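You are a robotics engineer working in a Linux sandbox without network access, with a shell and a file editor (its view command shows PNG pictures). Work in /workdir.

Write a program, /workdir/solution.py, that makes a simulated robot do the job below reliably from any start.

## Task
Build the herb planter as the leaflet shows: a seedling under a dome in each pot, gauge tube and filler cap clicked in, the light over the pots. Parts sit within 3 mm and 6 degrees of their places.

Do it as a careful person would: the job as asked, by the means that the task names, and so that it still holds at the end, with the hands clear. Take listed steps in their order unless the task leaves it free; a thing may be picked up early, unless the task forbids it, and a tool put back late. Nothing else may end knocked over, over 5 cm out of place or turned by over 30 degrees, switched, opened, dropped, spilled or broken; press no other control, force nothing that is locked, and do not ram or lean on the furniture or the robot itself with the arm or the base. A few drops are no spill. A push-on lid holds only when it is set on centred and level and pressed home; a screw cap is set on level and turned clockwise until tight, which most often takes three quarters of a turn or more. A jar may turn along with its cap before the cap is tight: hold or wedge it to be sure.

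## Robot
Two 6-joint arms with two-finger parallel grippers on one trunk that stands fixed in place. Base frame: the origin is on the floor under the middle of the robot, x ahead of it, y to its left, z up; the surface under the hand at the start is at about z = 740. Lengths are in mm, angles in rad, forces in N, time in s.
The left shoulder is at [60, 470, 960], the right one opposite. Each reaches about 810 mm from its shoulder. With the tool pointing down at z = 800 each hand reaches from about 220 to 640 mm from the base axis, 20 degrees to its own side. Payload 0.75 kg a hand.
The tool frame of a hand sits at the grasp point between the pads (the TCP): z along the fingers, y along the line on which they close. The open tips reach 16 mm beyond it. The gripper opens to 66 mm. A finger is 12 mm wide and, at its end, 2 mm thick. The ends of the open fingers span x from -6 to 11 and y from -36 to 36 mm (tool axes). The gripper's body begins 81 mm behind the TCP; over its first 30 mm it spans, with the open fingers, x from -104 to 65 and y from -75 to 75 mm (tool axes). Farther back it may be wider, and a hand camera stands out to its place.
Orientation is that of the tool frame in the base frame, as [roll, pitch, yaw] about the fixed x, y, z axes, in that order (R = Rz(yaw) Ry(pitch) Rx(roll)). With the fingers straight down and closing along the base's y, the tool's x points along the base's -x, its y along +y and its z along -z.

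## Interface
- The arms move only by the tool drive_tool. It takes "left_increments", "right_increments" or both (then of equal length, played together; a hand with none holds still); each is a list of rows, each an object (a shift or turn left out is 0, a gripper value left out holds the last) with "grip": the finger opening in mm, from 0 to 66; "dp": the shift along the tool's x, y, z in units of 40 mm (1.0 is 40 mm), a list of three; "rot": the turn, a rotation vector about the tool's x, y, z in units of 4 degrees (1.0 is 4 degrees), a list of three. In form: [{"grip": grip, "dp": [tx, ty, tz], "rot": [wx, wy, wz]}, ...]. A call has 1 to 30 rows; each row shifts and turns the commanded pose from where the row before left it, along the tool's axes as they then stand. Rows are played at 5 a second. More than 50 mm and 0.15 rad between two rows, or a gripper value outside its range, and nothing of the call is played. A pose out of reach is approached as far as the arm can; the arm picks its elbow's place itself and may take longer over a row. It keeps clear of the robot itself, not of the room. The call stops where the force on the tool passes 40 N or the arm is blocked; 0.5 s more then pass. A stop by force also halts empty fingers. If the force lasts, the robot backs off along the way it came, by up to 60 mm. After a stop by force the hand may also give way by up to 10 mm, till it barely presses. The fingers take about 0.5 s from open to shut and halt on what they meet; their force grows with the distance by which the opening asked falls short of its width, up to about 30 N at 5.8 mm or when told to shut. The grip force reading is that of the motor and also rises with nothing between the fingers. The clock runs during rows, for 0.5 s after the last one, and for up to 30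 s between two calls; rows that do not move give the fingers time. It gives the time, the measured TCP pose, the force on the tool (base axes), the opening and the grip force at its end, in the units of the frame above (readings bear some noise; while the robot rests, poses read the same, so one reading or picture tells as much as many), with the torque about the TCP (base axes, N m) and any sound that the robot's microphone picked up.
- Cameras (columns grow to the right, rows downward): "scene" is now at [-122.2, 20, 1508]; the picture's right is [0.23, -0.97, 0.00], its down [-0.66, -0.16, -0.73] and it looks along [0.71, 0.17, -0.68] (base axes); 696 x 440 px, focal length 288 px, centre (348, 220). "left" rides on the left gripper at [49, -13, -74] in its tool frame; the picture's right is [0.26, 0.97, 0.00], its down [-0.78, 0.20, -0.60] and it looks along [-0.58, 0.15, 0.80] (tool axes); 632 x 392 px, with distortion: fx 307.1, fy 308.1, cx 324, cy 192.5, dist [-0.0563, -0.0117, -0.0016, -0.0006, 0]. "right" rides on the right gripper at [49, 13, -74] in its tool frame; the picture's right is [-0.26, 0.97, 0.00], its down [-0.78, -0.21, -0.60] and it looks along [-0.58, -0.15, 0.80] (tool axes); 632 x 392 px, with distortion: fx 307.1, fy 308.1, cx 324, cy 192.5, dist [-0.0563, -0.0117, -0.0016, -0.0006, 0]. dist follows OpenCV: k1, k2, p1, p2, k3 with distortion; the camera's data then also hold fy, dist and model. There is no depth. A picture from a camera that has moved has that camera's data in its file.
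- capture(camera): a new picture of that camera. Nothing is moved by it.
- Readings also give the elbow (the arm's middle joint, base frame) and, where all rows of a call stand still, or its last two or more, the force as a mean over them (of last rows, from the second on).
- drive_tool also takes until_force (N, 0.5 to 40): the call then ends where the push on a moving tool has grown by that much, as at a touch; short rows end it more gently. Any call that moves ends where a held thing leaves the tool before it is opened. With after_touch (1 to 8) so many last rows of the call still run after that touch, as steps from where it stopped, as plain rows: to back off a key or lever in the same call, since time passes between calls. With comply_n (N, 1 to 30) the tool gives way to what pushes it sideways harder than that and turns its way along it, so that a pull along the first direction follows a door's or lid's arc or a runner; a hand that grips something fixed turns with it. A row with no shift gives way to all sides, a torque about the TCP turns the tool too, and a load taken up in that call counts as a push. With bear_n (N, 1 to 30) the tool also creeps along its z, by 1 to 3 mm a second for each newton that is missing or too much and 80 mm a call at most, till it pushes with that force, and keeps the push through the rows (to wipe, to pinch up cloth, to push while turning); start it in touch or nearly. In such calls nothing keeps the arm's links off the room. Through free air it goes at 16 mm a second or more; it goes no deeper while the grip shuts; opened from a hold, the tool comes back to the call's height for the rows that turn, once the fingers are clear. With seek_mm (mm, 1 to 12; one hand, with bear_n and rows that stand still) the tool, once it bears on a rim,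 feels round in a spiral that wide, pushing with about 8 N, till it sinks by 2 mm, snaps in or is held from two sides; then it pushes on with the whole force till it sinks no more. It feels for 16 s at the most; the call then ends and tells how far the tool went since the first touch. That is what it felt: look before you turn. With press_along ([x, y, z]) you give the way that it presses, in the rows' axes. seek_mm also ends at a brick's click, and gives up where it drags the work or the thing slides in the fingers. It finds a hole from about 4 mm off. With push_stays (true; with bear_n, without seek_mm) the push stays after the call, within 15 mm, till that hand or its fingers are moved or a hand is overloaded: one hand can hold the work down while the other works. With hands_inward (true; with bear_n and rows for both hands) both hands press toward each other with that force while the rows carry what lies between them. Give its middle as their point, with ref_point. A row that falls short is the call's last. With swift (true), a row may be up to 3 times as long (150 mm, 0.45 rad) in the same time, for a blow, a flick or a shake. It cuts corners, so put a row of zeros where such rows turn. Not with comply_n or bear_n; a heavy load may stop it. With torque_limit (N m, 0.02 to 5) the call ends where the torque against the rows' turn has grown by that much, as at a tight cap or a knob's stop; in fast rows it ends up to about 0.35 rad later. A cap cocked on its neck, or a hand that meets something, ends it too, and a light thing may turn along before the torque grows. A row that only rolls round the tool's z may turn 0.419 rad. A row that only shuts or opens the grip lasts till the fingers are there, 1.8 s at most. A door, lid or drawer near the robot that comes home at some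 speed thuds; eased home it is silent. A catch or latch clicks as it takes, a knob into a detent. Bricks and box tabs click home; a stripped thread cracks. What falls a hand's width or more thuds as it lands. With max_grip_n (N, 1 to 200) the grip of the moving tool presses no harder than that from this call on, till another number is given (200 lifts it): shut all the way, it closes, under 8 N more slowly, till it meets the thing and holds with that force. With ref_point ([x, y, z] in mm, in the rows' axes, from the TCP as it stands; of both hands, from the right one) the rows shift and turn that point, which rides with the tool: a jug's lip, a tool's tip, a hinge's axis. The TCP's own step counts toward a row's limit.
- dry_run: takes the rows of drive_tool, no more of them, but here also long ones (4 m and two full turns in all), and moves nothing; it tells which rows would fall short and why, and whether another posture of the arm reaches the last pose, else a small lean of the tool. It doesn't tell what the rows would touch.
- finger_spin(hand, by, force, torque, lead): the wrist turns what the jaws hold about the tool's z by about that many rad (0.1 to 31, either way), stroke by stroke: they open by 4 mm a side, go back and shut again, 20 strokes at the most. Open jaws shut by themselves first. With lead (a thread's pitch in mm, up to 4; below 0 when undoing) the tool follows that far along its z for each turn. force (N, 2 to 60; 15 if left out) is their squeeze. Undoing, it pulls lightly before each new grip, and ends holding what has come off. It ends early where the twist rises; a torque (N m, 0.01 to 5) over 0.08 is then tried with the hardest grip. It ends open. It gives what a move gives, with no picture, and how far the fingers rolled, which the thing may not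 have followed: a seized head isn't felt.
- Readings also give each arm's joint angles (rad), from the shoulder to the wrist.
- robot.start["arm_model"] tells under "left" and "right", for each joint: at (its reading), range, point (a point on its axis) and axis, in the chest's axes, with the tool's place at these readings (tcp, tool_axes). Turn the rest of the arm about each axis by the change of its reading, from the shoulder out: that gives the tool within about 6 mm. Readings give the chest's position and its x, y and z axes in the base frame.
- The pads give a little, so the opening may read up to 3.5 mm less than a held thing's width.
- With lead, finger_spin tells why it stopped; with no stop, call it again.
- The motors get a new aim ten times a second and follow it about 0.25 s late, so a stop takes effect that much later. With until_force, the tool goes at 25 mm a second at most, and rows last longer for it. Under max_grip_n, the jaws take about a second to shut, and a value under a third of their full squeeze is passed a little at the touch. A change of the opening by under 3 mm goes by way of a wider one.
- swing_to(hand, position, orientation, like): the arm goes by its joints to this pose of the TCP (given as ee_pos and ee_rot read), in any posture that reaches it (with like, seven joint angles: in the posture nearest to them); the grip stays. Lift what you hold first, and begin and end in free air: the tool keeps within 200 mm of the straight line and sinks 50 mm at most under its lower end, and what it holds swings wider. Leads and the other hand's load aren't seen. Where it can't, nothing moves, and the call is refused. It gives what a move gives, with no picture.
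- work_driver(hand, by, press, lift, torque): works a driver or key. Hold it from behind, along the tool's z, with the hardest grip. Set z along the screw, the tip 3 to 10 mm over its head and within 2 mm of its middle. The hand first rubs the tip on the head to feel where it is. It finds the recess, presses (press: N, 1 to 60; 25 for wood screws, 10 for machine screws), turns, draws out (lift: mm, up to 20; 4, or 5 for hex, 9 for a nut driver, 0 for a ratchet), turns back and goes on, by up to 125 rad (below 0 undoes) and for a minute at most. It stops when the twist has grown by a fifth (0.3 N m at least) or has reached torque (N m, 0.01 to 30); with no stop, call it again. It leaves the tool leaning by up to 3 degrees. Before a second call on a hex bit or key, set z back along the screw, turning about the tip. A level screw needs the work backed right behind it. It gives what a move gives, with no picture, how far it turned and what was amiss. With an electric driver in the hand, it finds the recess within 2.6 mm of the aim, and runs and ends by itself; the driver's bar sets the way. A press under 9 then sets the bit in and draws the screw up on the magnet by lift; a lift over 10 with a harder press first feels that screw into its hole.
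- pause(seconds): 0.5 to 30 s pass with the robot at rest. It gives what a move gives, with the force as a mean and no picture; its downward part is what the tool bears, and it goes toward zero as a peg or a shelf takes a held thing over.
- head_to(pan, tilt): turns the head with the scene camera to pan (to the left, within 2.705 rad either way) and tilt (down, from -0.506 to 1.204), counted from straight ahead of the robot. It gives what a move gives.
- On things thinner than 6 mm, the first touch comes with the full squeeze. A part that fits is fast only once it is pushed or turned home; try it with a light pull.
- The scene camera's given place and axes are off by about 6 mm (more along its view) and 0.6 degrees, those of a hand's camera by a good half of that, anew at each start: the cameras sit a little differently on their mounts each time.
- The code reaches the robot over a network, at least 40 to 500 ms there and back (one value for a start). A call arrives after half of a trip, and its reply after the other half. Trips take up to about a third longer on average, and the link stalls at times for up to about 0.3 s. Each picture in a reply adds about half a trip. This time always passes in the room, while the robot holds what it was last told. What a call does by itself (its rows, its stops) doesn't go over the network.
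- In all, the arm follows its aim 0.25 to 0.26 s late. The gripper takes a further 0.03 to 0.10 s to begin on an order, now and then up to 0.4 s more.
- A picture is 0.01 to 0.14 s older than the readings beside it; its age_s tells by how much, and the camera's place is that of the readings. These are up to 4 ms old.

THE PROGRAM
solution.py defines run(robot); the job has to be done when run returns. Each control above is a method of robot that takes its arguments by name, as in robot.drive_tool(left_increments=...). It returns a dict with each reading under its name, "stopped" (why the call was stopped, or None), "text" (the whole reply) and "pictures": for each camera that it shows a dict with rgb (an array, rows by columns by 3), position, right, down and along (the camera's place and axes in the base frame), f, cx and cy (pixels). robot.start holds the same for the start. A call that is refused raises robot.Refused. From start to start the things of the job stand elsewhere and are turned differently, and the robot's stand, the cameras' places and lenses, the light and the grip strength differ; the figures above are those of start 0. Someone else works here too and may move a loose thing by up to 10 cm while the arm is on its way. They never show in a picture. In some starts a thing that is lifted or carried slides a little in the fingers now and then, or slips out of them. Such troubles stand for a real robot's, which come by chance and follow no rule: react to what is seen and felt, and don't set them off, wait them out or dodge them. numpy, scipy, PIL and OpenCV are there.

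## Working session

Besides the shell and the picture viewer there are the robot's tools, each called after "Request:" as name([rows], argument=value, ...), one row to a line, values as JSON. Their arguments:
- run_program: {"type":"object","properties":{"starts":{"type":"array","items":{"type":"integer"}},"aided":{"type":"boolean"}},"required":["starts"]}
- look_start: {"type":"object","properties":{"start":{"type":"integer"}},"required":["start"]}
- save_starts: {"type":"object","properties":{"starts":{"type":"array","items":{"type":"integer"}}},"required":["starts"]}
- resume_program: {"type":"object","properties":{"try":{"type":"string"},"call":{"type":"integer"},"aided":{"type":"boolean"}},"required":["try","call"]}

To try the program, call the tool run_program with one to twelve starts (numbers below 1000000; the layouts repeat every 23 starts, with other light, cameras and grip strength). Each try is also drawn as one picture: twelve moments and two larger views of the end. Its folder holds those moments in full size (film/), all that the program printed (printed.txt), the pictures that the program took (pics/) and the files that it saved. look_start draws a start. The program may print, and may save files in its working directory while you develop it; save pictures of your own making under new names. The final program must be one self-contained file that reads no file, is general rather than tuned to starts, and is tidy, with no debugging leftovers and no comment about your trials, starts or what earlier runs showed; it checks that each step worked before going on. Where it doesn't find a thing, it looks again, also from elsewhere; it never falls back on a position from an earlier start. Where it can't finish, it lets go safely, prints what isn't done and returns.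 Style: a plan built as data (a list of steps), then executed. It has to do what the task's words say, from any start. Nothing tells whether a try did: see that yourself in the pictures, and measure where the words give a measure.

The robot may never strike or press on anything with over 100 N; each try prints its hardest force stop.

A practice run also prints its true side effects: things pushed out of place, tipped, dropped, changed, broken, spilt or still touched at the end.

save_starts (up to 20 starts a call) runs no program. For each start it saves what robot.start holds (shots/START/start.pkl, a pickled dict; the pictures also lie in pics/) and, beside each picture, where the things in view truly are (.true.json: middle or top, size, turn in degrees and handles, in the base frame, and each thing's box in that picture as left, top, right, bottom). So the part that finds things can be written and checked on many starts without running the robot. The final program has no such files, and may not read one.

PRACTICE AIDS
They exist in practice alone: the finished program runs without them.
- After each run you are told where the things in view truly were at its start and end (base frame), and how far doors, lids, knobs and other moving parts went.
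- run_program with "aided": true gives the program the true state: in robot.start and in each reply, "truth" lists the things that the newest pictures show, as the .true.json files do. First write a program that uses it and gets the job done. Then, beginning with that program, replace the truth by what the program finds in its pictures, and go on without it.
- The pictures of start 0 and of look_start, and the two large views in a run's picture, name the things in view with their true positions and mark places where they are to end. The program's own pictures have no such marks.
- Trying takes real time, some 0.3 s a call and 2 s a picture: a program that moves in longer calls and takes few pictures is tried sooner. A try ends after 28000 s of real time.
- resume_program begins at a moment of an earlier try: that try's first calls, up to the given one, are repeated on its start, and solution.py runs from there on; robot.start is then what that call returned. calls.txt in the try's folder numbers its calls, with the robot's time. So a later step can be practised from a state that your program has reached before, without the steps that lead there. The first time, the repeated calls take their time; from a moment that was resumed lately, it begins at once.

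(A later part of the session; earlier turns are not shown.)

```bash
cd /workdir/dev; cat src/90_build.py
```

```text
# ---------------------------------------------------------------- doing the job

# Where each hand looks from at first: x, y toward the other side, z, heading and tilt in degrees.
SURVEY = {
    "right": [(350, 0, 980, 40, 10), (370, -110, 1000, 110, -15), (460, -70, 980, 70, 15), (320, -80, 1000, 10, -15),
              (260, -210, 1030, 10, -10), (500, -170, 990, 70, 0), (470, -290, 980, -40, -10), (540, -370, 980, 40, -10),
              (440, -530, 1010, 110, -15), (370, -400, 1030, 20, -25)],
    "left": [(310, -180, 1040, 10, -20), (320, -50, 990, 10, -10), (400, -100, 980, 70, 10), (440, -140, 1010, 130, -25),
             (410, -360, 1050, 30, -25), (540, -440, 1020, -50, -20), (450, -450, 990, -30, -15), (400, -380, 980, -85, 5)]}
PARKED = (170, -560, 1020, -30, 0)
HEAD = [(0.0, 0.85), (0.25, 0.75), (-0.25, 0.75)]
TRIES = 12
IN_HAND = np.array([1.5 * DEG, 4 * DEG, 1.0 * DEG, 2.0, 0.4, 2.0])


def sided(side, x, y, z, heading, tilt):
    return tool_pose((x, SENSE[side] * y, z), SENSE[side] * heading * DEG, tilt * DEG)


class Builder:
    def __init__(self, robot):
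        self.robot, self.world, self.sounds = robot, World(), []
        self.arms = [Arm(robot, side, self.sounds) for side in SURVEY]
        self.head_poses = itertools.cycle(HEAD)

    # ------------------------------------------------------------ moving and looking

    def park(self, arm):
        parked = sided(arm.side, *PARKED)
        if length(arm.miss(parked)) > 60:
            arm.follow(find_way(arm, self.world, parked, arm.gap, 0))

    def go(self, arm, goal, gap=None):
        if goal is None:
            raise Trouble(f"the {arm.side} hand has no place to look from")
        for other in self.arms:
            if other is not arm:
                self.park(other)
        arm.follow(find_way(arm, self.world, goal, max(gap or 0, arm.gap)), gap)
        arm.heed(goal, 0)

    def look_round(self, point):
        """Pictures from three sides of all that lies round a point."""
        arm, views = next(arm for arm in self.arms if arm.side == nearest_side(point)), []
        out, points = point - SHOULDER[arm.side], circle(point[2], 65, 8, point)
        for swing in (-80, 0, 80):
            like = tool_pose(point, math.atan2(out[1], out[0]) + swing * DEG)
            self.go(arm, find_outlook(arm, self.world, points, like, (290, 330, 380)), OPEN)
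            views.append(arm.look())
        return views

    def find_lost(self):
        """Looks for what is lost: close by, all over the table, and then for fainter likenesses. Tells if all is found."""
        world = self.world
        while world.lost:
            thing = world.lost[0]
            last = world.ground(thing.middle[None])[0]
            spots = [spot for spot in world.spots(190, 30) if length(spot - SHOULDER[nearest_side(spot)]) < 830]
            for bar, point in itertools.product((ALIKE, ALIKE - 0.4), [last, *sorted(spots, key=lambda spot: length(spot - last))]):
                world.review(self.look_round(point + 20 * UP), point, bar)
                if thing not in world.lost:
                    break
            else:
                print(f"The {thing.shape.name} is nowhere to be seen.")
                return False
        return True

    def confirm(self, view, thing, shift=8.0, close=False):
        """Makes sure that a thing is where it is thought to be. From close by, a dark one shows few edges."""
        world, before = self.world, thing.pose
        seen = world.refit([view], thing, shift).rating > SEEN or (close and world.coloured([view], thing, "dark", "green") > 0.8)
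        if not seen or np.abs(carry(thing.pose, thing.shape.skin) - carry(before, thing.shape.skin)).max() > shift + 6:
            world.move(thing, before)
            world.lose(thing)
            raise Trouble(f"the {thing.shape.name} is not where it was")

    def fit_load(self, arm, view):
        """Finds how the load sits between the fingers: as it was gripped, or else wherever it has slid to."""
        fits = []
        for hold, spread in ((arm.gripped, IN_HAND), (arm.hold, IN_HAND * (2, 4, 2, 4, 1, 4))):
            if not fits or fits[0].rating < SURE:
                arm.load.pose = view.tool @ hold
                fits.append(best_fit(arm.load, [view], self.world.things, spread, view.tool))
        fit = fits[-1] if fits[-1].rating > fits[0].rating + 0.1 else fits[0]
        fit.update()
        arm.hold = invert(view.tool) @ arm.load.pose
        return fit

    def look_at(self, arm, thing, like, points=None):
        """A picture of a thing, or of some points of it, from close by."""
        points = carry(thing.pose, thing.shape.skin[::5] if points is None else points)
        distances = np.array([150, 190, 240]) + 0.6 * np.ptp(points, axis=0).max()
        self.go(arm, find_outlook(arm, self.world, points, like, distances, [thing]))
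        return arm.look()

    def peek(self, arm, guide, seat, clear):
        """A tool pose with the load near its seat, from which the camera has a good view of the guide."""
        tool, view, rated = raised(seat, clear + 30) @ invert(arm.hold), copy.copy(arm.view), []
        view.gap, view.layers = arm.gap, {}
        ahead, side = np.cross(tool[:3, 1], UP), tool[:3, 1] * (1, 1, 0)
        size = 30 + arm.load.shape.radius / 3
        load, others = Thing(arm.load.shape, tool), self.world.without(arm.load)
        for back, across, up in lattice((-1, 0, 1, 2), (-2, -1, 0, 1, 2), (0, 0.8)) * size:
            pose = frame(across * side - back * ahead + up * UP) @ tool
            load.pose = pose @ arm.hold
            points = np.vstack([carry(pose, hand_points(arm.gap)[0]), carry(load.pose, load.shape.skin)])
            if strain(arm, pose) < np.inf and room_for(points, others).min() > 14:
                view.reading = arm.calibration.reading_for(pose)
                view.update()
                outline = Outline(view, guide, others + [load])
                if len(outline.points) > 10:
                    rated.append((outline.doubt(raised(seat, clear)[:3, 3]) + 10 / len(outline.points) + length([back, across, up]) / (12 * size), pose))
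        return min(rated, key=lambda pair: pair[0], default=(0, tool))[1]

    # ------------------------------------------------------------ handling

    def pick(self, route):
        arm, thing, grip = route.arm, route.thing, route.grip
        thing.pose = route.start
        self.confirm(self.look_at(arm, thing, thing.pose @ route.grasp, circle(0, 12) + grip.at), thing)
        above = carry(thing.pose, thing.shape.skin)[:, 2].max() - carry(thing.pose, grip.at)[2] + 20
        self.go(arm, raised(thing.pose @ route.grasp, above + 4), min(grip.width + 15, OPEN))
        arm.nudge(thing.pose @ route.grasp, above)
        self.confirm(arm.look(), thing, 3.0, close=thing.shape in (POT, SEEDLING))
        tool = thing.pose @ route.grasp
        arm.settle(tool, above - 7, 2.0)
        arm.lower(tool, 0, 1.5)
        arm.grip(0)
        if not -4.5 < arm.gap - grip.width < 2.5:
            arm.grip(max(arm.gap, grip.width) + 10)
            self.world.lose(thing)
            raise Trouble(f"the fingers missed the {thing.shape.name}")
        arm.load, arm.width, arm.hold = thing, arm.gap, invert(arm.pose) @ thing.pose
        arm.hold[1, 3] -= carry(arm.hold, grip.at)[1]
        arm.gripped, arm.route = arm.hold, route
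        if thing.shape is not TROUGH:
            arm.rise(30)

    def release(self, arm):
        """Lets go and rises. Fingers that meet a rim as they open close again a little, so as not to catch in it."""
        thing, grip, arm.load = arm.load, arm.route.grip, None
        if thing.shape is TROUGH:
            thing.pose = upright(*thing.pose[:2, 3], TABLE, yaw_of(thing.pose))
        arm.grip(grip.width + grip.play)
        if arm.gap < grip.width + grip.play - 2:
            arm.grip(grip.width + 2.5)
        arm.rise(min(60, carry(thing.pose, thing.shape.skin)[:, 2].max() - arm.pose[2, 3] + 30))
        arm.reset()

    def put_down(self, arm, end):
        thing = arm.load
        self.go(arm, raised(end, 20) @ invert(arm.hold))
        self.fit_load(arm, arm.look())
        arm.nudge(end @ invert(arm.hold), 16)
        arm.lower(end @ invert(arm.hold), 6, 3.0)
        arm.ease(arm.touch(5), 2)
        self.release(arm)
        thing.pose = frame(thing.pose[:3, 3] * (1, 1, 0) + end[2, 3] * UP, end[:3, :3])

    def slide(self, arm, end):
        trough, tool = arm.load, end @ invert(arm.hold)
        arm.follow(raised(glide(trough.pose, end), 8) @ invert(arm.hold), pace=8)
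        arm.ease(arm.command_for(tool), 4)
        arm.ease(arm.reading, 3)
        self.release(arm)
        self.confirm(self.look_at(arm, trough, tool), trough, 30.0)

    def fit_lean(self, views, guide):
        """The post has play in its socket, so what goes on it has to follow its lean."""
        if guide.shape is POST:
            best_fit(guide, views, self.world.things, spread_of(0.3, 0.3, 1.0, 1.0))

    def sight(self, arm, step, seat, first=False):
        """Looks at the load and at the planter, and gives the tool's pose for a seat in its guide's frame."""
        view, guide = arm.look(), self.world.built[step.on]
        self.fit_load(arm, view)
        if first:
            self.confirm(view, self.world.base, 3.0)
        else:
            self.world.refit([view], self.world.base, 1.0, 90)
        self.fit_lean([view], guide)
        return guide.pose @ seat @ invert(arm.hold)

    def insert(self, step, route):
        arm, guide = route.arm, self.world.built[step.on]
        seat = invert(guide.pose) @ raised(route.end, -step.drop)
        self.go(arm, self.peek(arm, guide if step.shape is LAMP else self.world.base, guide.pose @ seat, step.clear))
        tool = self.sight(arm, step, seat, first=True)
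        self.go(arm, raised(tool, step.clear + 16))
        for aside in (0 * UP, 0 * UP, *circle(0, 2.5 if step.shape is DECK else 1.2, 5)[[0, 2, 4, 1, 3]]):
            arm.nudge(tool, step.clear + 10)
            tool = self.sight(arm, step, seat)
            if self.seat(arm, step, frame(aside) @ tool):
                break
            arm.rise(step.clear + 16 - arm.miss(tool)[2])
        else:
            raise Trouble(f"the {step.name} does not go into its seat")
        self.release(arm)
        route.thing.pose = guide.pose @ seat

    def seat(self, arm, step, tool):
        """Brings the load down into its seat, and tells whether it got there. It is pressed hard only in the hole."""
        if step.entry < step.clear - 5:
            arm.settle(tool, step.clear + 4, 1.5)
            arm.lower(tool, *((step.drop + 12, 1.8) if step.drop else (step.entry + 4.5, 0.7)))
        else:
            arm.settle(tool, step.entry + 4.5, 0.7)
        if step.drop:
            arm.lower(tool, step.drop)
            return True

        rest, gentle = arm.touch(step.entry + 5), np.clip(200 / length(arm.hold[:3, 3]), 3, 8)
        log("touched", arm.miss(tool))
        for force in (gentle, 8):
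            miss = arm.miss(tool)
            if miss[2] < 3.5 or self.clicked(step) or length(miss[:2]) > 6 or (force > gentle and miss[2] > step.entry - 3.5):
                break
            rest = arm.press(rest, force)
            log("pressed", force, arm.miss(tool))
            if 8 < arm.miss(tool)[2] < miss[2] - 4:
                arm.ease(rest, 4)
                rest = arm.touch(arm.miss(tool)[2])
                log("touched on", arm.miss(tool))
        height = arm.miss(tool)[2]
        arm.ease(rest, 4)
        log("rested", arm.miss(tool))
        return self.clicked(step) or min(height, arm.miss(tool)[2]) < (step.entry - 2 if step.clicks else 3.5)

    def clicked(self, step):
        """Whether the last that was heard of a step's catch is its snap."""
        seats = seats_on(self.world.built["trough"].pose)
        catches = [other for other in PLAN if other.clicks]
        own = [sound for sound, place in self.sounds if min(catches, key=lambda other: length(seats[other.name][:3, 3] - place)) is step]
        return own[-1:] == ["snap"]

    def press_home(self, step):
        """Presses on a part's top with the shut fingertips, harder and harder till it clicks."""
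        thing = self.world.built[step.name]
        route = find_route(self.arms, self.world.without(thing), thing, thing.pose @ turns_of(thing.shape))
        if not route:
            raise Trouble(f"no hand reaches the {step.name}")
        arm, attitude = route.arm, (route.start @ route.grasp)[:3, :3]
        poke = invert(thing.pose) @ frame(carry(thing.pose, thing.shape.high * UP), attitude) @ frame((-6, 0, -TIP))
        self.go(arm, raised(thing.pose @ poke, 34), 2)
        arm.nudge(thing.pose @ poke, 26)
        self.confirm(arm.look(), self.world.base, 3.0)
        arm.settle(thing.pose @ poke, 14, 1.5)
        rest = arm.touch(14)
        log("poked", arm.miss(thing.pose @ poke))
        for force in (10, 16, 22, 28):
            rest = arm.press(rest, force)
            log("pressed", force, arm.miss(thing.pose @ poke))
            if self.clicked(step):
                break
        arm.ease(rest, 4)
        arm.rise(30)
        arm.reset()
        self.check(step, thing, arm)

    def faulty(self, views, parts):
        """The steps whose parts the pictures do not show in their seats, each with its part's rating."""
        world, faults = self.world, {}
        world.refit(views, world.base, 3.0)
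        for step, thing in parts:
            self.fit_lean(views, world.built[step.on])
            rating, sits = world.fit_seated(views, step, thing)
            if not sits:
                faults[step.name] = rating
        return faults

    def verify(self, views, parts):
        """Counts the parts as built in, unless closer looks too show them out of their seats."""
        world, faults = self.world, self.faulty(views, parts)
        for step, thing in parts:
            if step.name in faults:
                thing.pose = world.built[step.on].pose @ step.seat
                fault = self.faulty(self.look_round(thing.middle), [(step, thing)])
                if fault:
                    world.built.pop(step.name, None)
                    if fault[step.name] < SURE:
                        world.lose(thing)
                    raise Trouble(f"the {step.name} is not in its seat")
            world.built[step.name] = thing

    def check(self, step, thing, arm):
        """Counts the part that an arm has just left as built in, if its click was heard or a look shows it in its seat."""
        if self.clicked(step):
            self.world.built[step.name] = thing
        else:
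            self.verify([self.look_at(arm, thing, arm.pose)], [(step, thing)])

    def free_hands(self):
        """Gets the hands clear after a trouble, setting down what they still hold."""
        for arm in self.arms:
            if arm.load:
                with contextlib.suppress(Trouble):
                    arm.drive([], rest=3)
            if arm.emptied:
                self.world.lose(arm.load)
                arm.load = None
            if arm.load and (arm.load.shape is TROUGH or length((arm.load.pose - arm.route.end)[:3, 3]) < 6):
                self.world.lose(arm.load)
                self.release(arm)
            elif arm.reading[2, 3] < 960:
                arm.rise(40)
                arm.reset()
            if arm.load:
                self.put_down(arm, find_rest(arm, self.world))

    # ------------------------------------------------------------ the steps

    def survey(self):
        """Looks the table over with the head and both hands."""
        self.world, views = World(), []
        for arm in self.arms:
            arm.calibration = Calibration(arm.side, arm.calibration.given_mount)
            arm.follow([sided(arm.side, *PARKED)], OPEN)
        pan, tilt = next(self.head_poses)
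        self.robot.head_to(pan=pan, tilt=tilt)
        overview = View(self.robot.capture(camera="scene")["pictures"]["scene"])
        for arm in self.arms:
            for spot in SURVEY[arm.side]:
                arm.follow([sided(arm.side, *spot)])
                views.append(arm.look())
            arm.follow([sided(arm.side, *PARKED)])
        self.world.calibrate(overview, views)
        self.world.take_stock([overview, *views])
        return True

    def site_trough(self):
        """Makes one move toward having the trough within good reach, and tells whether it is there."""
        route = find_siting_move(self.arms, self.world)
        if route:
            show_route(route)
            self.pick(route)
            (self.slide if route.thing.shape is TROUGH else self.put_down)(route.arm, route.end)
        return route is None

    def bring(self, step):
        """Moves a part for a step: into its seat, to where it can be taken better, or out of the seat's way."""
        world = self.world
        seat = world.built[step.on].pose @ step.seat
        there = [thing for thing in world.loose(*GRIPS) if thing.distance(carry(seat, step.shape.skin)).min() < 2]
        parts = there[:1] or world.loose(step.shape)
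        if there and there[0].shape is not step.shape:
            route = cheapest(routes_aside(self.arms, world, there[0], [nearest_side(there[0].middle)]))
        else:
            route = find_move(self.arms, world, parts, raised(seat, step.drop) @ turns_of(step.shape), step.clear + 16 - step.drop)
        if not route:
            for part in parts:
                world.lose(part)
            raise Trouble(f"no grasp takes the {step.name} to its seat")
        show_route(route)
        self.pick(route)
        if route.final:
            self.insert(step, route)
            self.check(step, route.thing, route.arm)
        else:
            self.put_down(route.arm, route.end)

    def done(self, step):
        return step.name in self.world.built and (self.clicked(step) or not step.clicks)

    def advance(self, step):
        """Makes one move toward a step, and tells whether the step is done."""
        if step.name not in self.world.built:
            self.bring(step)
        elif not self.done(step):
            self.press_home(step)
        return self.done(step)

    def in_order(self):
        """The plan's steps; of like ones, those first that lie farthest from the arm on the parts' side."""
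        for shape, steps in itertools.groupby(PLAN, lambda step: step.shape):
            shoulder = SHOULDER[nearest_side(np.mean([thing.middle for thing in self.world.all(shape) or [self.world.base]], 0))]
            seats = seats_on(self.world.built["trough"].pose)
            yield from sorted(steps, key=lambda step: -length(seats[step.name][:3, 3] - shoulder))

    def inspect(self):
        """Looks once more at the outer parts of the finished planter."""
        built = self.world.built
        parts = [(step, built[step.name]) for step in PLAN if step.name in built and step.shape in (DOME, LAMP)]
        self.verify(self.look_round(built["deck"].middle + 30 * UP), parts)
        return True

    def withdraw(self):
        self.free_hands()
        for arm in self.arms:
            self.park(arm)
        return True

    def work(self, move, *arguments):
        """Repeats a move till it tells that it is done, clearing up after each trouble."""
        troubled = False
        for _ in range(TRIES):
            try:
                if troubled:
                    self.free_hands()
                    troubled = False
                if move != self.withdraw and not self.find_lost():
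                    break
                if move(*arguments):
                    return True
            except (Trouble, self.robot.Refused) as trouble:
                print(f"Trying again, since {trouble}.")
                log("TROUBLE", trouble)
                troubled = True
        return False

    def undone(self):
        return [step.name for step in PLAN if not self.done(step)]

    def build(self):
        """Works through the plan, and once more if the last look finds fault with a part."""
        for _ in range(2):
            if not all(self.work(self.advance, step) for step in self.in_order()):
                break
            if self.work(self.inspect) and not self.undone():
                break


def run(robot):
    builder = Builder(robot)
    if builder.work(builder.survey):
        builder.work(builder.site_trough)
        builder.build()
    builder.work(builder.withdraw)
    print("Not done: " + ", ".join(builder.undone()) if builder.undone() else "The planter is built.")
```

```bash
cd /workdir/dev; cat src/70_arm.py src/75_plan.py
```

```text
# ---------------------------------------------------------------- an arm

OPEN = 66.0
SPAN = 590.0
STIFFNESS = 1000 * np.array([43, 265, 227, 10.4, 37, 10.4])
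FRICTION = 3.5
PLAY = np.array([8, 32, 14, 11, 13, 11]) / 1000


def wrist_of(poses):
    return poses[..., :3, 3] - HAND * poses[..., :3, 2]


def between(start, end, share):
    return start @ motion(share * step_of(invert(start) @ end))


class Arm:
    """One arm. Its poses are true ones; the readings and the command follow from the calibration.

    load is the thing in its fingers, hold that thing's pose in the tool's axes, and width the gap on it.
    Catches that are heard to snap in or pop out are added to sounds, with the place of the hand.
    """

    def __init__(self, robot, side, sounds):
        self.robot, self.side, self.sounds, self.width = robot, side, sounds, 0.0
        self.load = self.hold = self.gripped = self.route = self.view = None
        self.take(robot.start)
        self.command = self.reading
        self.calibration = Calibration(side, invert(self.reading) @ View(robot.start["pictures"][side]).given)

    def take(self, reply):
        attitude = Rotation.from_euler("xyz", reply[f"{self.side}_ee_rot"]).as_matrix()
        self.reading = frame(reply[f"{self.side}_ee_pos"], attitude)
        self.gap, self.push = reply[f"{self.side}_finger_gap"], reply[f"{self.side}_contact_force"][2]
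        self.sounds += [(sound, self.reading[:3, 3]) for sound in re.findall(r"\b(snap|pop)", reply["text"])]
        if self.load:
            self.load.pose = self.pose @ self.hold

    @property
    def pose(self):
        return self.calibration.true_pose(self.reading)

    @property
    def emptied(self):
        return bool(self.load) and self.gap < self.width / 2

    def miss(self, pose):
        """How far the foot of the load, or else the TCP, is from where it would be at a true pose of the tool."""
        return ((self.pose - pose) @ (self.hold if self.load else np.eye(4)))[:3, 3]

    def look(self):
        self.view = View(self.robot.capture(camera=self.side)["pictures"][self.side], self.calibration, self.gap)
        return self.view

    def drive(self, commands, grip=None, rest=1, **options):
        """Plays one row for each commanded pose, and then some that stand still."""
        rows, last = [], self.command
        for command in list(commands) + [commands[-1] if len(commands) else last] * rest:
            step, last = step_of(invert(last) @ command), command
            rows.append({"dp": (step[3:] / 40).tolist(), "rot": (step[:3] / (4 * DEG)).tolist()})
        if grip is not None:
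            rows[0]["grip"] = float(np.clip(grip, 0, OPEN))
        reply = self.robot.drive_tool(**{f"{self.side}_increments": rows}, **options)
        self.take(reply)
        self.command = self.reading if reply["stopped"] or "out of reach" in reply["text"] else last
        if self.emptied:
            raise Trouble(f"the {self.load.shape.name} slipped out")
        if reply["stopped"]:
            raise Trouble(f"the {self.side} hand stopped: {reply['stopped']}")

    def ease(self, command, pace, **options):
        """Takes the command straight to a pose close by, in rows of about pace mm."""
        step = step_of(invert(self.command) @ command)
        count = int(np.clip(max(length(step[3:]), 200 * length(step[:3])) / pace + 2, 2, 26))
        self.drive([self.command @ motion(step * (k + 1) / count) for k in range(count)], **options)

    def aim_for(self, pose):
        """The joint angles to command for a true pose close by, if each joint goes on lagging as it does now."""
        command, reading, wanted = inverse(self.side, np.array([self.command, self.reading, self.calibration.reading_for(pose)]))
        return command + wrapped(wanted - reading)

    def command_for(self, pose):
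        return forward(self.side, self.aim_for(pose))[0]

    def nudge(self, pose, height):
        """Goes to a height over a true pose close by. Every joint arrives as in a descent, with its play taken up."""
        start, aim = inverse(self.side, self.command), self.aim_for(raised(pose, height))
        falling = np.subtract(*inverse(self.side, np.array([raised(pose, -1), pose])))
        back = aim - PLAY * np.where(falling > -1e-4, 1, -1)
        count = 2 + int(min(np.abs(wrapped(back - start)).max() / 0.025, 20))
        joints = [*np.linspace(start, start + wrapped(back - start), count + 1)[1:], *(back + share * (aim - back) for share in (0.5, 0.8, 1))]
        self.drive([forward(self.side, own)[0] for own in joints])
        self.heed(pose, height)

    def hangs(self, pose, height, tolerance):
        return length((self.miss(pose) - height * UP) * (1, 1, 0.3)) < tolerance

    def heed(self, pose, height):
        if self.push > 8 and self.miss(pose)[2] > height + 4:
            raise Trouble(f"something is in the way of the {self.side} hand")

    def settle(self, pose, height, tolerance):
        """Nudges the tool till it hangs straight over a true pose."""
        miss = 0 * UP
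        for gain in (1.0, 0.9, 0.7, 0.6, 0.5, 0.6, 0.5):
            self.nudge(frame((1 - gain) * miss) @ pose, height)
            miss = self.miss(pose) - height * UP
            if self.hangs(pose, height, tolerance):
                break

    def lower(self, pose, height, tolerance=math.inf):
        """Goes straight down to a height over a true pose, stopping at anything that it meets."""
        start = self.miss(pose)[2]
        for stage in np.linspace(start, height, 2 + int(abs(start - height) / 15))[1:]:
            self.ease(self.command_for(raised(pose, stage)), 4)
            self.heed(pose, stage)
            log("lowered", self.miss(raised(pose, stage)))
        if not self.hangs(pose, height, tolerance):
            self.settle(pose, height, tolerance)

    def within_reach(self, pose):
        out = wrist_of(pose) - SHOULDER[self.side]
        return frame(-out * max(0, 1 - SPAN / length(out))) @ pose

    def way(self, poses):
        """Poses close together along a way through the given ones, which goes by the joints in between."""
        joints = [inverse(self.side, pose) for pose in poses]
        result = []
        for start, end, first, last in zip(poses, poses[1:], joints, joints[1:]):
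            count = 2 + int(max(np.abs(last - first).max() / 0.04, length(end[:3, 3] - start[:3, 3]) / 12))
            for share in np.arange(1, count + 1) / count:
                if np.abs(last - first)[[0, 3, 5]].max() < 0.3:
                    result.append(between(start, end, share))
                else:
                    pose = forward(self.side, first + share * (last - first))[0]
                    result.append(self.within_reach(raised(pose, start[2, 3] + share * (end - start)[2, 3] - pose[2, 3])))
        return result

    def follow(self, poses, grip=None, pace=None):
        """Goes through the true poses, easing in and out; pace is the longest row in mm."""
        pace = pace or (30 if self.load else 42)
        commands = [self.command] + self.way([self.command] + [self.calibration.reading_for(pose) for pose in poses])
        steps = np.array([step_of(invert(a) @ b) for a, b in zip(commands, commands[1:])])
        marks = np.r_[0, np.cumsum(np.maximum(np.linalg.norm(steps[:, 3:], axis=1), 320 * np.linalg.norm(steps[:, :3], axis=1)))] / pace
        calls = 1 + int(marks[-1] / 25)
        count = 3 + int(marks[-1] / calls + 0.999)
        speeds = np.minimum(np.minimum(np.arange(1, count + 1), np.arange(count, 0, -1)), 3.0)
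        for call in range(calls):
            places = np.interp((call + np.cumsum(speeds) / speeds.sum()) * marks[-1] / calls, marks, np.arange(len(marks)))
            indices = np.minimum(places.astype(int), len(steps) - 1)
            self.drive([commands[i] @ motion((place - i) * steps[i]) for i, place in zip(indices, places)], grip)

    def bent(self, force):
        """The change of the command by which the soft joints push the tool straight down with a force."""
        joints = inverse(self.side, self.reading)
        pose, axes = forward(self.side, joints)
        torques = axes.T @ np.r_[np.cross(pose[:3, 3], UP), UP] * -force
        return forward(self.side, joints + torques / STIFFNESS)[0] @ invert(pose)

    def rise(self, height):
        """Goes straight up after a descent, first taking up the joints' friction."""
        start = self.bent(-2 * FRICTION) @ self.command
        shares = np.linspace(0, 1, 3 + int(height / 7))[1:]
        self.drive([between(self.command, start, 0.5), start] + [self.within_reach(raised(start, share * height)) for share in shares])

    def touch(self, depth, force=3.0):
        """Creeps down till the load bears on something, and gives the command at which it just rests there."""
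        start, height = self.command, self.reading[2, 3]
        down = (self.command_for(raised(self.pose, -depth)) - start)[:3, 3] / depth
        for _ in range(4):
            before = self.reading[2, 3]
            rows = min(30, 7 + int((depth - height + before) / 1.8))
            self.drive([], rest=rows, bear_n=force, press_along=(down @ start[:3, :3]).tolist())
            if height - self.reading[2, 3] > depth - 8 or before - self.reading[2, 3] < 7:
                break
        rest = frame(down * (height - self.reading[2, 3])) @ start
        self.command = raised(rest, -force - 2)
        return rest

    def press(self, rest, force):
        """Presses straight down from the command at which the load rests, and gives the one at which it then does."""
        height = self.reading[2, 3]
        self.ease(self.bent(force) @ rest, 3, rest=3)
        return raised(rest, min(0, self.reading[2, 3] - height))

    def grip(self, gap, **options):
        self.drive([], gap, rest=3, **options)

    def reset(self):
        """Gives the arm an absolute aim in free air, so that its command is known again."""
        aim = self.within_reach(raised(self.reading, 15))
        orientation = Rotation.from_matrix(aim[:3, :3]).as_euler("xyz").tolist()
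        self.take(self.robot.swing_to(hand=self.side, position=aim[:3, 3].tolist(), orientation=orientation))
        self.command = aim
# ---------------------------------------------------------------- the plan

# A step sets one part on the part of an earlier step; seat is its pose in that part's frame. The other lengths are
# heights over the seat: at clear it is free of everything, at entry it meets a narrow rim, and where there is no such
# rim it is let go at drop and centres itself. A part that clicks is pressed till the click is heard. A part
# that is seen to lean by more than lean degrees is not in its seat.
Step = namedtuple("Step", "name shape on seat clear entry drop clicks lean", defaults=(0, 0, False, 6.5))

PLAN = [
    Step("deck", DECK, "trough", upright(0, 0, 52), clear=11, entry=8, lean=1.8),
    Step("float", FLOAT, "deck", upright(*GAUGE, -47), clear=68, entry=67),
    Step("filler cap", CAP, "deck", upright(*FILLER, 12.1), clear=9, entry=8, clicks=True),
    Step("gauge tube", TUBE, "deck", upright(*GAUGE, 12.5), clear=30, entry=7.6, clicks=True),
    *(Step(f"pot {n}", POT, "deck", upright(*at, -29), clear=44, drop=5) for n, at in enumerate(HOLES, 1)),
    *(Step(f"seedling {n}", SEEDLING, f"pot {n}", upright(0, 0, 3), clear=51, drop=16) for n in range(1, 5)),
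    *(Step(f"dome {n}", DOME, f"pot {n}", upright(0, 0, 45), clear=30, entry=8) for n in range(1, 5)),
    Step("post", POST, "deck", upright(*SOCKET, PLATE), clear=25, entry=24.5),
    Step("lamp", LAMP, "post", upright(0, 0, 107), clear=24, entry=23),
]
```

```bash
cd /workdir/dev; cat src/80_planning.py
```

```text
# ---------------------------------------------------------------- choosing grasps and ways

TIP, PAD = 15.0, 2.0
TIGHT = 20.0
STAND = np.array([195.0, 845.0])


def hand_points(gap):
    """Points over a hand in the tool's axes, and how much room each of them needs."""
    sections = np.array([(-76, -21, 21, 6, 30), (-52, -26, 29, 6, 30), (-36, -18, 20, 4, 25), (-20, -12, 16, 2, 17),
                         (0, -6, 12, 0, 8), (TIP, -5, 10, 0, 2)])
    parts = []
    for z in (TIP, 10, 4, -3, -11, -20, -28, -36, -44, -52, -64, -76):
        x0, x1, y0, y1 = (np.interp(z, sections[:, 0], column) for column in sections[:, 1:].T)
        parts += [lattice(np.linspace(x0, x1, 4), sign * (gap / 2 + np.array([y0, y1])), [z]) for sign in (1, -1)]
    boxes = (((-22, 22, 4), (-78, 78, 11), (-103, -77, 2)), ((38, 70, 3), (-30, 30, 4), (-102, -72, 2)),
             ((-112, -40, 5), (-24, 24, 4), (-141, -94, 3)), ((-35, 35, 3), (-35, 35, 3), (-235, -125, 4)))
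    points = np.vstack(parts + [lattice(*(np.linspace(*axis) for axis in box)) for box in boxes])
    return points, np.interp(points[:, 2], (-70, -10, TIP), (8, 2, 0))


def room_for(points, things, floor=TABLE):
    """How far each point is from the table, from the robot's own stand and from the nearest of the things."""
    flat = points.reshape(-1, 3)
    room = np.minimum(flat[:, 2] - floor, (flat[:, ::2] - STAND).max(1))
    low, high = flat.min(0), flat.max(0)
    for thing in things:
        if length(thing.middle - np.clip(thing.middle, low, high)) < thing.shape.radius + 45:
            local = carry(invert(thing.pose), flat)
            near = np.flatnonzero(((local > thing.shape.low - 45) & (local < thing.shape.high + 45)).all(1))
            room[near] = np.minimum(room[near], thing.shape.distance(local[near]))
    return room.reshape(points.shape[:-1])


def placed(poses, points):
    return points @ poses[:, :3, :3].transpose(0, 2, 1) + poses[:, None, :3, 3]


def excess(values, limit, unit):
    return (np.maximum(values - limit, 0) / unit) ** 2


def strain(arm, poses):
    """How awkward each tool pose is for the arm; infinite beyond its limits."""
    span = np.linalg.norm(wrist_of(poses) - SHOULDER[arm.side], axis=-1)
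    joints = inverse(arm.side, poses) - arm.calibration.values[:6]
    lean, roll, bend = joints[..., 1], np.abs(joints[..., [3, 5]]).max(-1), joints[..., 4]
    cost = excess(span, 545, 35) + excess(lean, 1.1, 0.08) + excess(-bend, -0.6, 0.25) + excess(roll, 0.5, 2.5) + excess(-span, -260, 40)
    return np.where((span < SPAN) & (span > 170) & (lean < 1.21) & (bend > 0.17) & (bend < 2.05) & (roll < 2.95), cost, np.inf)


def crowding(poses, gap, things, rises=(0,)):
    """How tight it is for the hand at each pose and straight above it; infinite where it would strike."""
    points, needs = hand_points(gap)
    points = placed(poses, points)
    room = np.min([room_for(points + rise * UP, things) for rise in rises], 0)
    spare = (room - needs).min(1)
    return np.where(room.min(1) > -2, excess(-spare, -6, 4) + TIGHT * (spare < 0), np.inf)


class Grip(namedtuple("Grip", "at width headings play", defaults=((0,), 16))):
    """Where the pads take a part, how thick it is there, which ways the hand may head, and how far it opens to let go."""

    def grasp(self, heading, tilt, bite):
        return tool_pose(self.at, heading * DEG, tilt * DEG) @ frame((-PAD, 0, bite - TIP))


GRIPS = {
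    TROUGH: [Grip((0, side * 62.5, 44), 3, (0, 180)) for side in (1, -1)],
    DECK: [Grip((*SOCKET, 29), 25.4, (0, 180))],
    POT: [Grip((0, 0, 49.5), 49.4, play=8)],
    SEEDLING: [Grip((0, 0, 52), 32.4, play=10)],
    DOME: [Grip((0, 0, 24), 42.8, play=10)],
    TUBE: [Grip((0, 0, 45), 17)],
    CAP: [Grip((0, 0, 14.5), 34.4)],
    FLOAT: [Grip((0, 0, 81), 5.5)],
    POST: [Grip((0, 0, 95), 16)],
    LAMP: [Grip((0, 0, 14), 25.6, (-90, 90)), Grip((0, 0, 23), 25.6, (0, 180))],
}
TILTS = (-45, -20, -10, 0, 8, 16, 24, 32, 39, 45, 50, 53, 56, 59)
Route = namedtuple("Route", "cost thing arm grip grasp start end final", defaults=(False,))


def turns_of(shape, free=False):
    """The turns about its own axis that leave a part as it is; with free, any turns."""
    step = 15 * DEG if free or shape.round else shape.period
    return np.array([turned(z=angle) for angle in np.arange(0, 2 * math.pi - 1e-6, step)])


def best_turns(arm, poses, grasps, gap, things, rise):
    """For each grasp, which of a part's like poses suits the arm best, and at what cost."""
    tools = poses[None] @ grasps[:, None]
    costs = np.maximum(strain(arm, tools), strain(arm, raised(tools, rise)))
    costs[np.abs(tools[..., 2, 1]) > 0.2] = np.inf
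    possible = np.isfinite(costs)
    if possible.any():
        costs[possible] += crowding(tools[possible], gap, things, (0, 14, 32))
    return costs.min(1), poses[costs.argmin(1)]


def find_route(arms, others, thing, ends, rise=40.0):
    """The arm and grasp that best take a thing from where it is to one of the end poses, among the other things."""
    starts, routes = thing.pose @ turns_of(thing.shape), []
    for arm, grip in itertools.product(arms, GRIPS[thing.shape]):
        choices = lattice(grip.headings, TILTS, [7.0] if tilt_of(thing.pose) < 0.5 else [7.0, 2.0])
        grasps = np.array([grip.grasp(*choice) for choice in choices])
        costs, picks = best_turns(arm, starts, grasps, min(grip.width + 14, OPEN), others, 40.0)
        costs += np.where(choices[:, 1] > 0, choices[:, 1] / 22, np.minimum(choices[:, 1] / -10, 3)) ** 2 + 2 * (choices[:, 2] < 7)
        able = np.isfinite(costs)
        if able.any():
            placing, places = best_turns(arm, ends, grasps[able], grip.width + grip.play, others, rise)
            routes += [Route(cost, thing, arm, grip, *rest) for cost, *rest in zip(costs[able] + placing, grasps[able], picks[able], places)]
    return cheapest(routes)


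def cheapest(routes):
    return min((route for route in routes if route and route.cost < np.inf), key=lambda route: route.cost, default=None)


def find_outlook(arm, world, points, like, distances=(150, 190, 240), skip=()):
    """A tool pose, turned much like a given one, from which the hand's camera has a clear view of the points."""
    middle, heading = points.mean(0), math.atan2(-like[0, 1], like[1, 1])
    mount = arm.calibration.mount
    choices = lattice(np.arange(-180, 180, 20), (-10, 5, 20, 35), distances)
    poses = np.array([tool_pose(middle, heading + swing * DEG, tilt * DEG) @ frame(-carry(mount, np.array([0, -0.27, 0.96]) * distance))
                      for swing, tilt, distance in choices])
    costs = strain(arm, poses) + (choices[:, 0] / 60) ** 2 + (choices[:, 1] / 25) ** 2 + (choices[:, 2] - distances[0]) / 50
    things, rated = world.without(arm.load), []
    for index in np.argsort(costs):
        if costs[index] >= min(rated, default=(np.inf,))[0]:
            break
        cost = costs[index] + crowding(raised(poses[index, None], -15), OPEN, things)[0]
        if cost < np.inf:
            eye = (poses[index] @ mount)[:3, 3]
            hidden = [thing.hides(points, eye) for thing in things if thing not in skip and length(thing.middle - middle) < thing.shape.radius + 150]
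            rated.append((cost + 12 * np.any(hidden + [np.zeros(len(points))], 0).mean(), index))
    return poses[min(rated)[1]] if rated else None


def find_way(arm, world, goal, gap, descent=24):
    """Poses that lead the hand and its load up, over the things, and down to the goal."""
    start, points = arm.pose, hand_points(gap)[0][::2]
    if arm.load:
        points = np.vstack([points, carry(arm.hold, arm.load.shape.skin)])
    near = length(goal[:3, 3] - start[:3, 3]) < 130
    floor = TABLE + max((thing.shape.high[2] for thing in world.lost), default=0)
    for height in np.arange(min(start[2, 3], goal[2, 3]), 1150, 12):
        ends = [arm.within_reach(raised(pose, max(least, height - pose[2, 3]))) for pose, least in ((start, 0), (goal, descent))]
        room = room_for(placed(np.array(ends[:1] + arm.way(ends)), points), world.without(arm.load), floor)
        if room.min() > (28 if near else 40):
            break
    return ends + [goal]


# ---------------------------------------------------------------- choosing places

RELAY = 3.0
SMALL = (POT, SEEDLING, DOME, TUBE, CAP, FLOAT)
FOOTPRINT = Shape("footprint", [TROUGH.prisms[0]], ())
ELBOW_ROOM = Shape("elbow room", [disc(-150, 150, 115)], ())


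def reach_cost(side, points):
    """The cost of the lean that an arm needs to work at each point."""
    distance = np.linalg.norm(points[..., :2] - SHOULDER[side][:2], axis=-1)
    return np.where(distance < 705, excess(distance, 530, 100) + excess(-distance, -260, 40), np.inf)


def nearest_side(point):
    return min(SHOULDER, key=lambda side: length(point - SHOULDER[side]))


def glide(start, end, count=9):
    """Poses from one on the table to another, shifted and turned evenly."""
    turning = wrapped(yaw_of(end) - yaw_of(start))
    return np.array([upright(*(start + share * (end - start))[:3, 3], yaw_of(start) + share * turning) for share in np.linspace(0, 1, count)])


def find_spots(world, thing, sides, kept=()):
    """Free spots where a part can stand within reach of the given arms, best first."""
    spots, size = world.spots(15, 45), thing.shape.high[:2].max()
    solid = [Thing(FOOTPRINT, other.pose) if other.shape is TROUGH else other for other in world.without(thing) if other.shape is not TRAY]
    room = np.min([other.distance(spots + 10 * UP) for other in solid + list(kept)], 0) - size
    rims = np.min([np.abs(TRAY.prisms[1].distance(carry(invert(tray.pose), spots) + 1000 * UP)) for tray in world.all(TRAY)], 0, initial=np.inf)
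    costs = sum(reach_cost(side, spots) for side in sides) + excess(-room, -50, 14) + np.linalg.norm(spots - thing.middle, axis=1) / 400
    costs[(room < 18) | (rims < size + 8)] = np.inf
    while costs.min() < np.inf:
        spot = spots[costs.argmin()]
        costs[np.linalg.norm(spots - spot, axis=1) < 50] = np.inf
        yield frame(spot)


def routes_aside(arms, world, thing, sides, kept=(), stances=(np.eye(4),)):
    """Routes that set a part down on free spots."""
    for spot, stance in itertools.product(itertools.islice(find_spots(world, thing, sides, kept), 7), stances):
        ends = spot @ turns_of(thing.shape, free=True) @ stance
        if stance[2, 2] < 0.5:
            ends = (ends[:, None] @ turns_of(thing.shape)).reshape(-1, 4, 4)
        route = find_route(arms, world.without(thing), thing, ends)
        if route:
            yield route


def find_rest(arm, world):
    """A pose on the table in which the arm can leave its load as it holds it, or else the one it came from."""
    for spot in itertools.islice(find_spots(world, arm.load, [arm.side]), 7):
        ends = spot @ turns_of(arm.load.shape, free=True)
        cost, end = best_turns(arm, ends, invert(arm.hold)[None], arm.gap + 8, world.without(arm.load), 40.0)
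        if cost[0] < np.inf:
            return end[0]
    return arm.route.start


def find_move(arms, world, parts, ends, rise):
    """The next move toward getting one of the parts to one of the end poses, by way of the table if that is easier."""
    best = cheapest(find_route(arms, world.without(part), part, ends, rise) for part in parts)
    best, detours = best and best._replace(final=True), []
    for part in parts if not best or best.cost > 2 * RELAY else ():
        for sides in dict.fromkeys((nearest_side(part.middle), side) for side in SHOULDER if reach_cost(side, ends[0, :3, 3]) < np.inf):
            for first in routes_aside(arms, world, part, sides):
                second = find_route(arms, world.without(part), Thing(part.shape, first.end), ends, rise)
                best = cheapest([best, second and first._replace(cost=first.cost + RELAY + second.cost)])
                detours.append(first)
    for part in parts if not best else ():
        lying = [stance for stance in part.shape.stances if abs(stance[2, 2]) < 0.5] if part.pose[2, 2] < -0.5 else []
        detours += routes_aside(arms, world, part, [nearest_side(part.middle)], stances=lying)
    best = best or cheapest(detours)
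    return best if best and best.cost < TIGHT else find_clearing(arms, world, parts) or best


def find_clearing(arms, world, parts):
    """A route that takes away what stands closest to one of the parts."""
    pairs = [(length(other.middle - part.middle), other) for part in parts for other in world.loose(*SMALL) if other not in parts]
    for distance, other in sorted(pairs, key=lambda pair: pair[0]):
        kept = [Thing(ELBOW_ROOM, frame(part.middle)) for part in parts]
        route = distance < 140 and cheapest(routes_aside(arms, world, other, [nearest_side(other.middle)], kept))
        if route:
            return route
    return None


def seats_on(trough):
    seats = {"trough": trough}
    for step in PLAN:
        seats[step.name] = seats[step.on] @ step.seat
    return seats


def find_sites(world):
    """For each turn of the trough, the pose where it suits the arms best, with the cost and the parts in its way."""
    trough = world.first(TROUGH)
    grid = lattice(np.arange(290, 600, 12), np.arange(-200, 200, 12), np.arange(0, 360, 15))
    poses = np.array([trough.pose] + [upright(x, y, TABLE, yaw * DEG) for x, y, yaw in grid])
    turning = wrapped(np.arctan2(poses[:, 1, 0], poses[:, 0, 0]) - yaw_of(trough.pose))
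    costs, seats = RELAY * (np.arange(len(poses)) > 0) + turning**2, seats_on(poses)
    for step in PLAN:
        points = placed(seats[step.name], np.array([GRIPS[step.shape][0].at]))[:, 0]
        parts = np.array([thing.middle for thing in world.all(step.shape)] or [trough.middle])
        costs += np.min([reach_cost(side, points) + 1.5 * RELAY * (np.linalg.norm((parts - shoulder)[:, :2], axis=1) > 720).mean()
                         for side, shoulder in SHOULDER.items()], 0)
    small = world.all(*SMALL)
    fixed = [thing for thing in world.without(trough) if thing not in small]
    outline, sites = FOOTPRINT.prisms[0].ring(8, 8)[0][::2], {None: (costs[0], trough.pose, [])}
    least = min(15, room_for(carry(trough.pose, outline), fixed, -np.inf).min() - 1)
    for index in np.argsort(costs[1:]) + 1:
        if costs[index] >= min(site[0] for site in sites.values()) + 8:
            break
        way, yaw = glide(trough.pose, poses[index]), grid[index - 1, 2]
        if costs[index] >= sites.get(yaw, (np.inf,))[0] or world.inland(carry(way[-1], outline)).min() < 15:
            continue
        if room_for(carry(way[-1], outline), fixed, -np.inf).min() > 15 and room_for(placed(way, outline), fixed, -np.inf).min() > least:
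            in_way = [thing for thing in small
                      if FOOTPRINT.distance(placed(np.linalg.inv(way[1:]), thing.middle[None]) * (1, 1, 0) + 10 * UP).min() < thing.shape.radius * 0.6 + 14]
            if costs[index] + RELAY * len(in_way) < sites.get(yaw, (np.inf,))[0]:
                sites[yaw] = (costs[index] + RELAY * len(in_way), poses[index], in_way)
    return sorted(sites.values(), key=lambda site: site[0])


def hemmed_in(arms, world, thing, site):
    """Whether a part would be hard to get at beside a planter finished on the site."""
    seats, footprint = seats_on(site), Thing(FOOTPRINT, site)
    if footprint.distance(thing.middle[None])[0] > 130:
        return False
    planter = [footprint] + [Thing(step.shape, seats[step.name]) for step in PLAN if step.shape in (DECK, TUBE, DOME)]
    route = find_route(arms, planter + world.all(LEAFLET), thing, thing.pose @ turns_of(thing.shape))
    return not route or route.cost > TIGHT


def find_siting_move(arms, world):
    """The next move toward having the trough where the arms can fill it, with room round it; None if it is there."""
    trough, rated = world.first(TROUGH), []

    def aside(thing, site):
        kept = [Thing(FOOTPRINT, pose) for pose in glide(trough.pose, site)]
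        routes = routes_aside(arms, world, thing, [nearest_side(thing.middle)], kept)
        return next((route for route in routes if not hemmed_in(arms, world, Thing(thing.shape, route.end), site)), None)

    for cost, site, in_way in find_sites(world):
        others, seats = [thing for thing in world.without(trough) if thing not in in_way], seats_on(site)
        for step in (step for step in PLAN if step.shape not in SMALL):
            for part in world.all(step.shape):
                route = find_route(arms, [], part, seats[step.name] @ turns_of(step.shape))
                cost += route.cost if route else 20
        if site is trough.pose:
            rated.append((cost, site, [], None))
        elif cost < min((entry[0] for entry in rated), default=np.inf):
            slide = find_route(arms, others, trough, site[None], 10)
            clearing = [aside(thing, site) for thing in in_way] if slide else [None]
            if all(clearing):
                rated.append((cost + slide.cost, site, clearing, slide))
    _, site, clearing, slide = min(rated, key=lambda entry: entry[0])
    hemmed = (aside(thing, site) for thing in world.all(*SMALL) if hemmed_in(arms, world, thing, site))
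    return cheapest(clearing) or next(filter(None, hemmed), slide)
```

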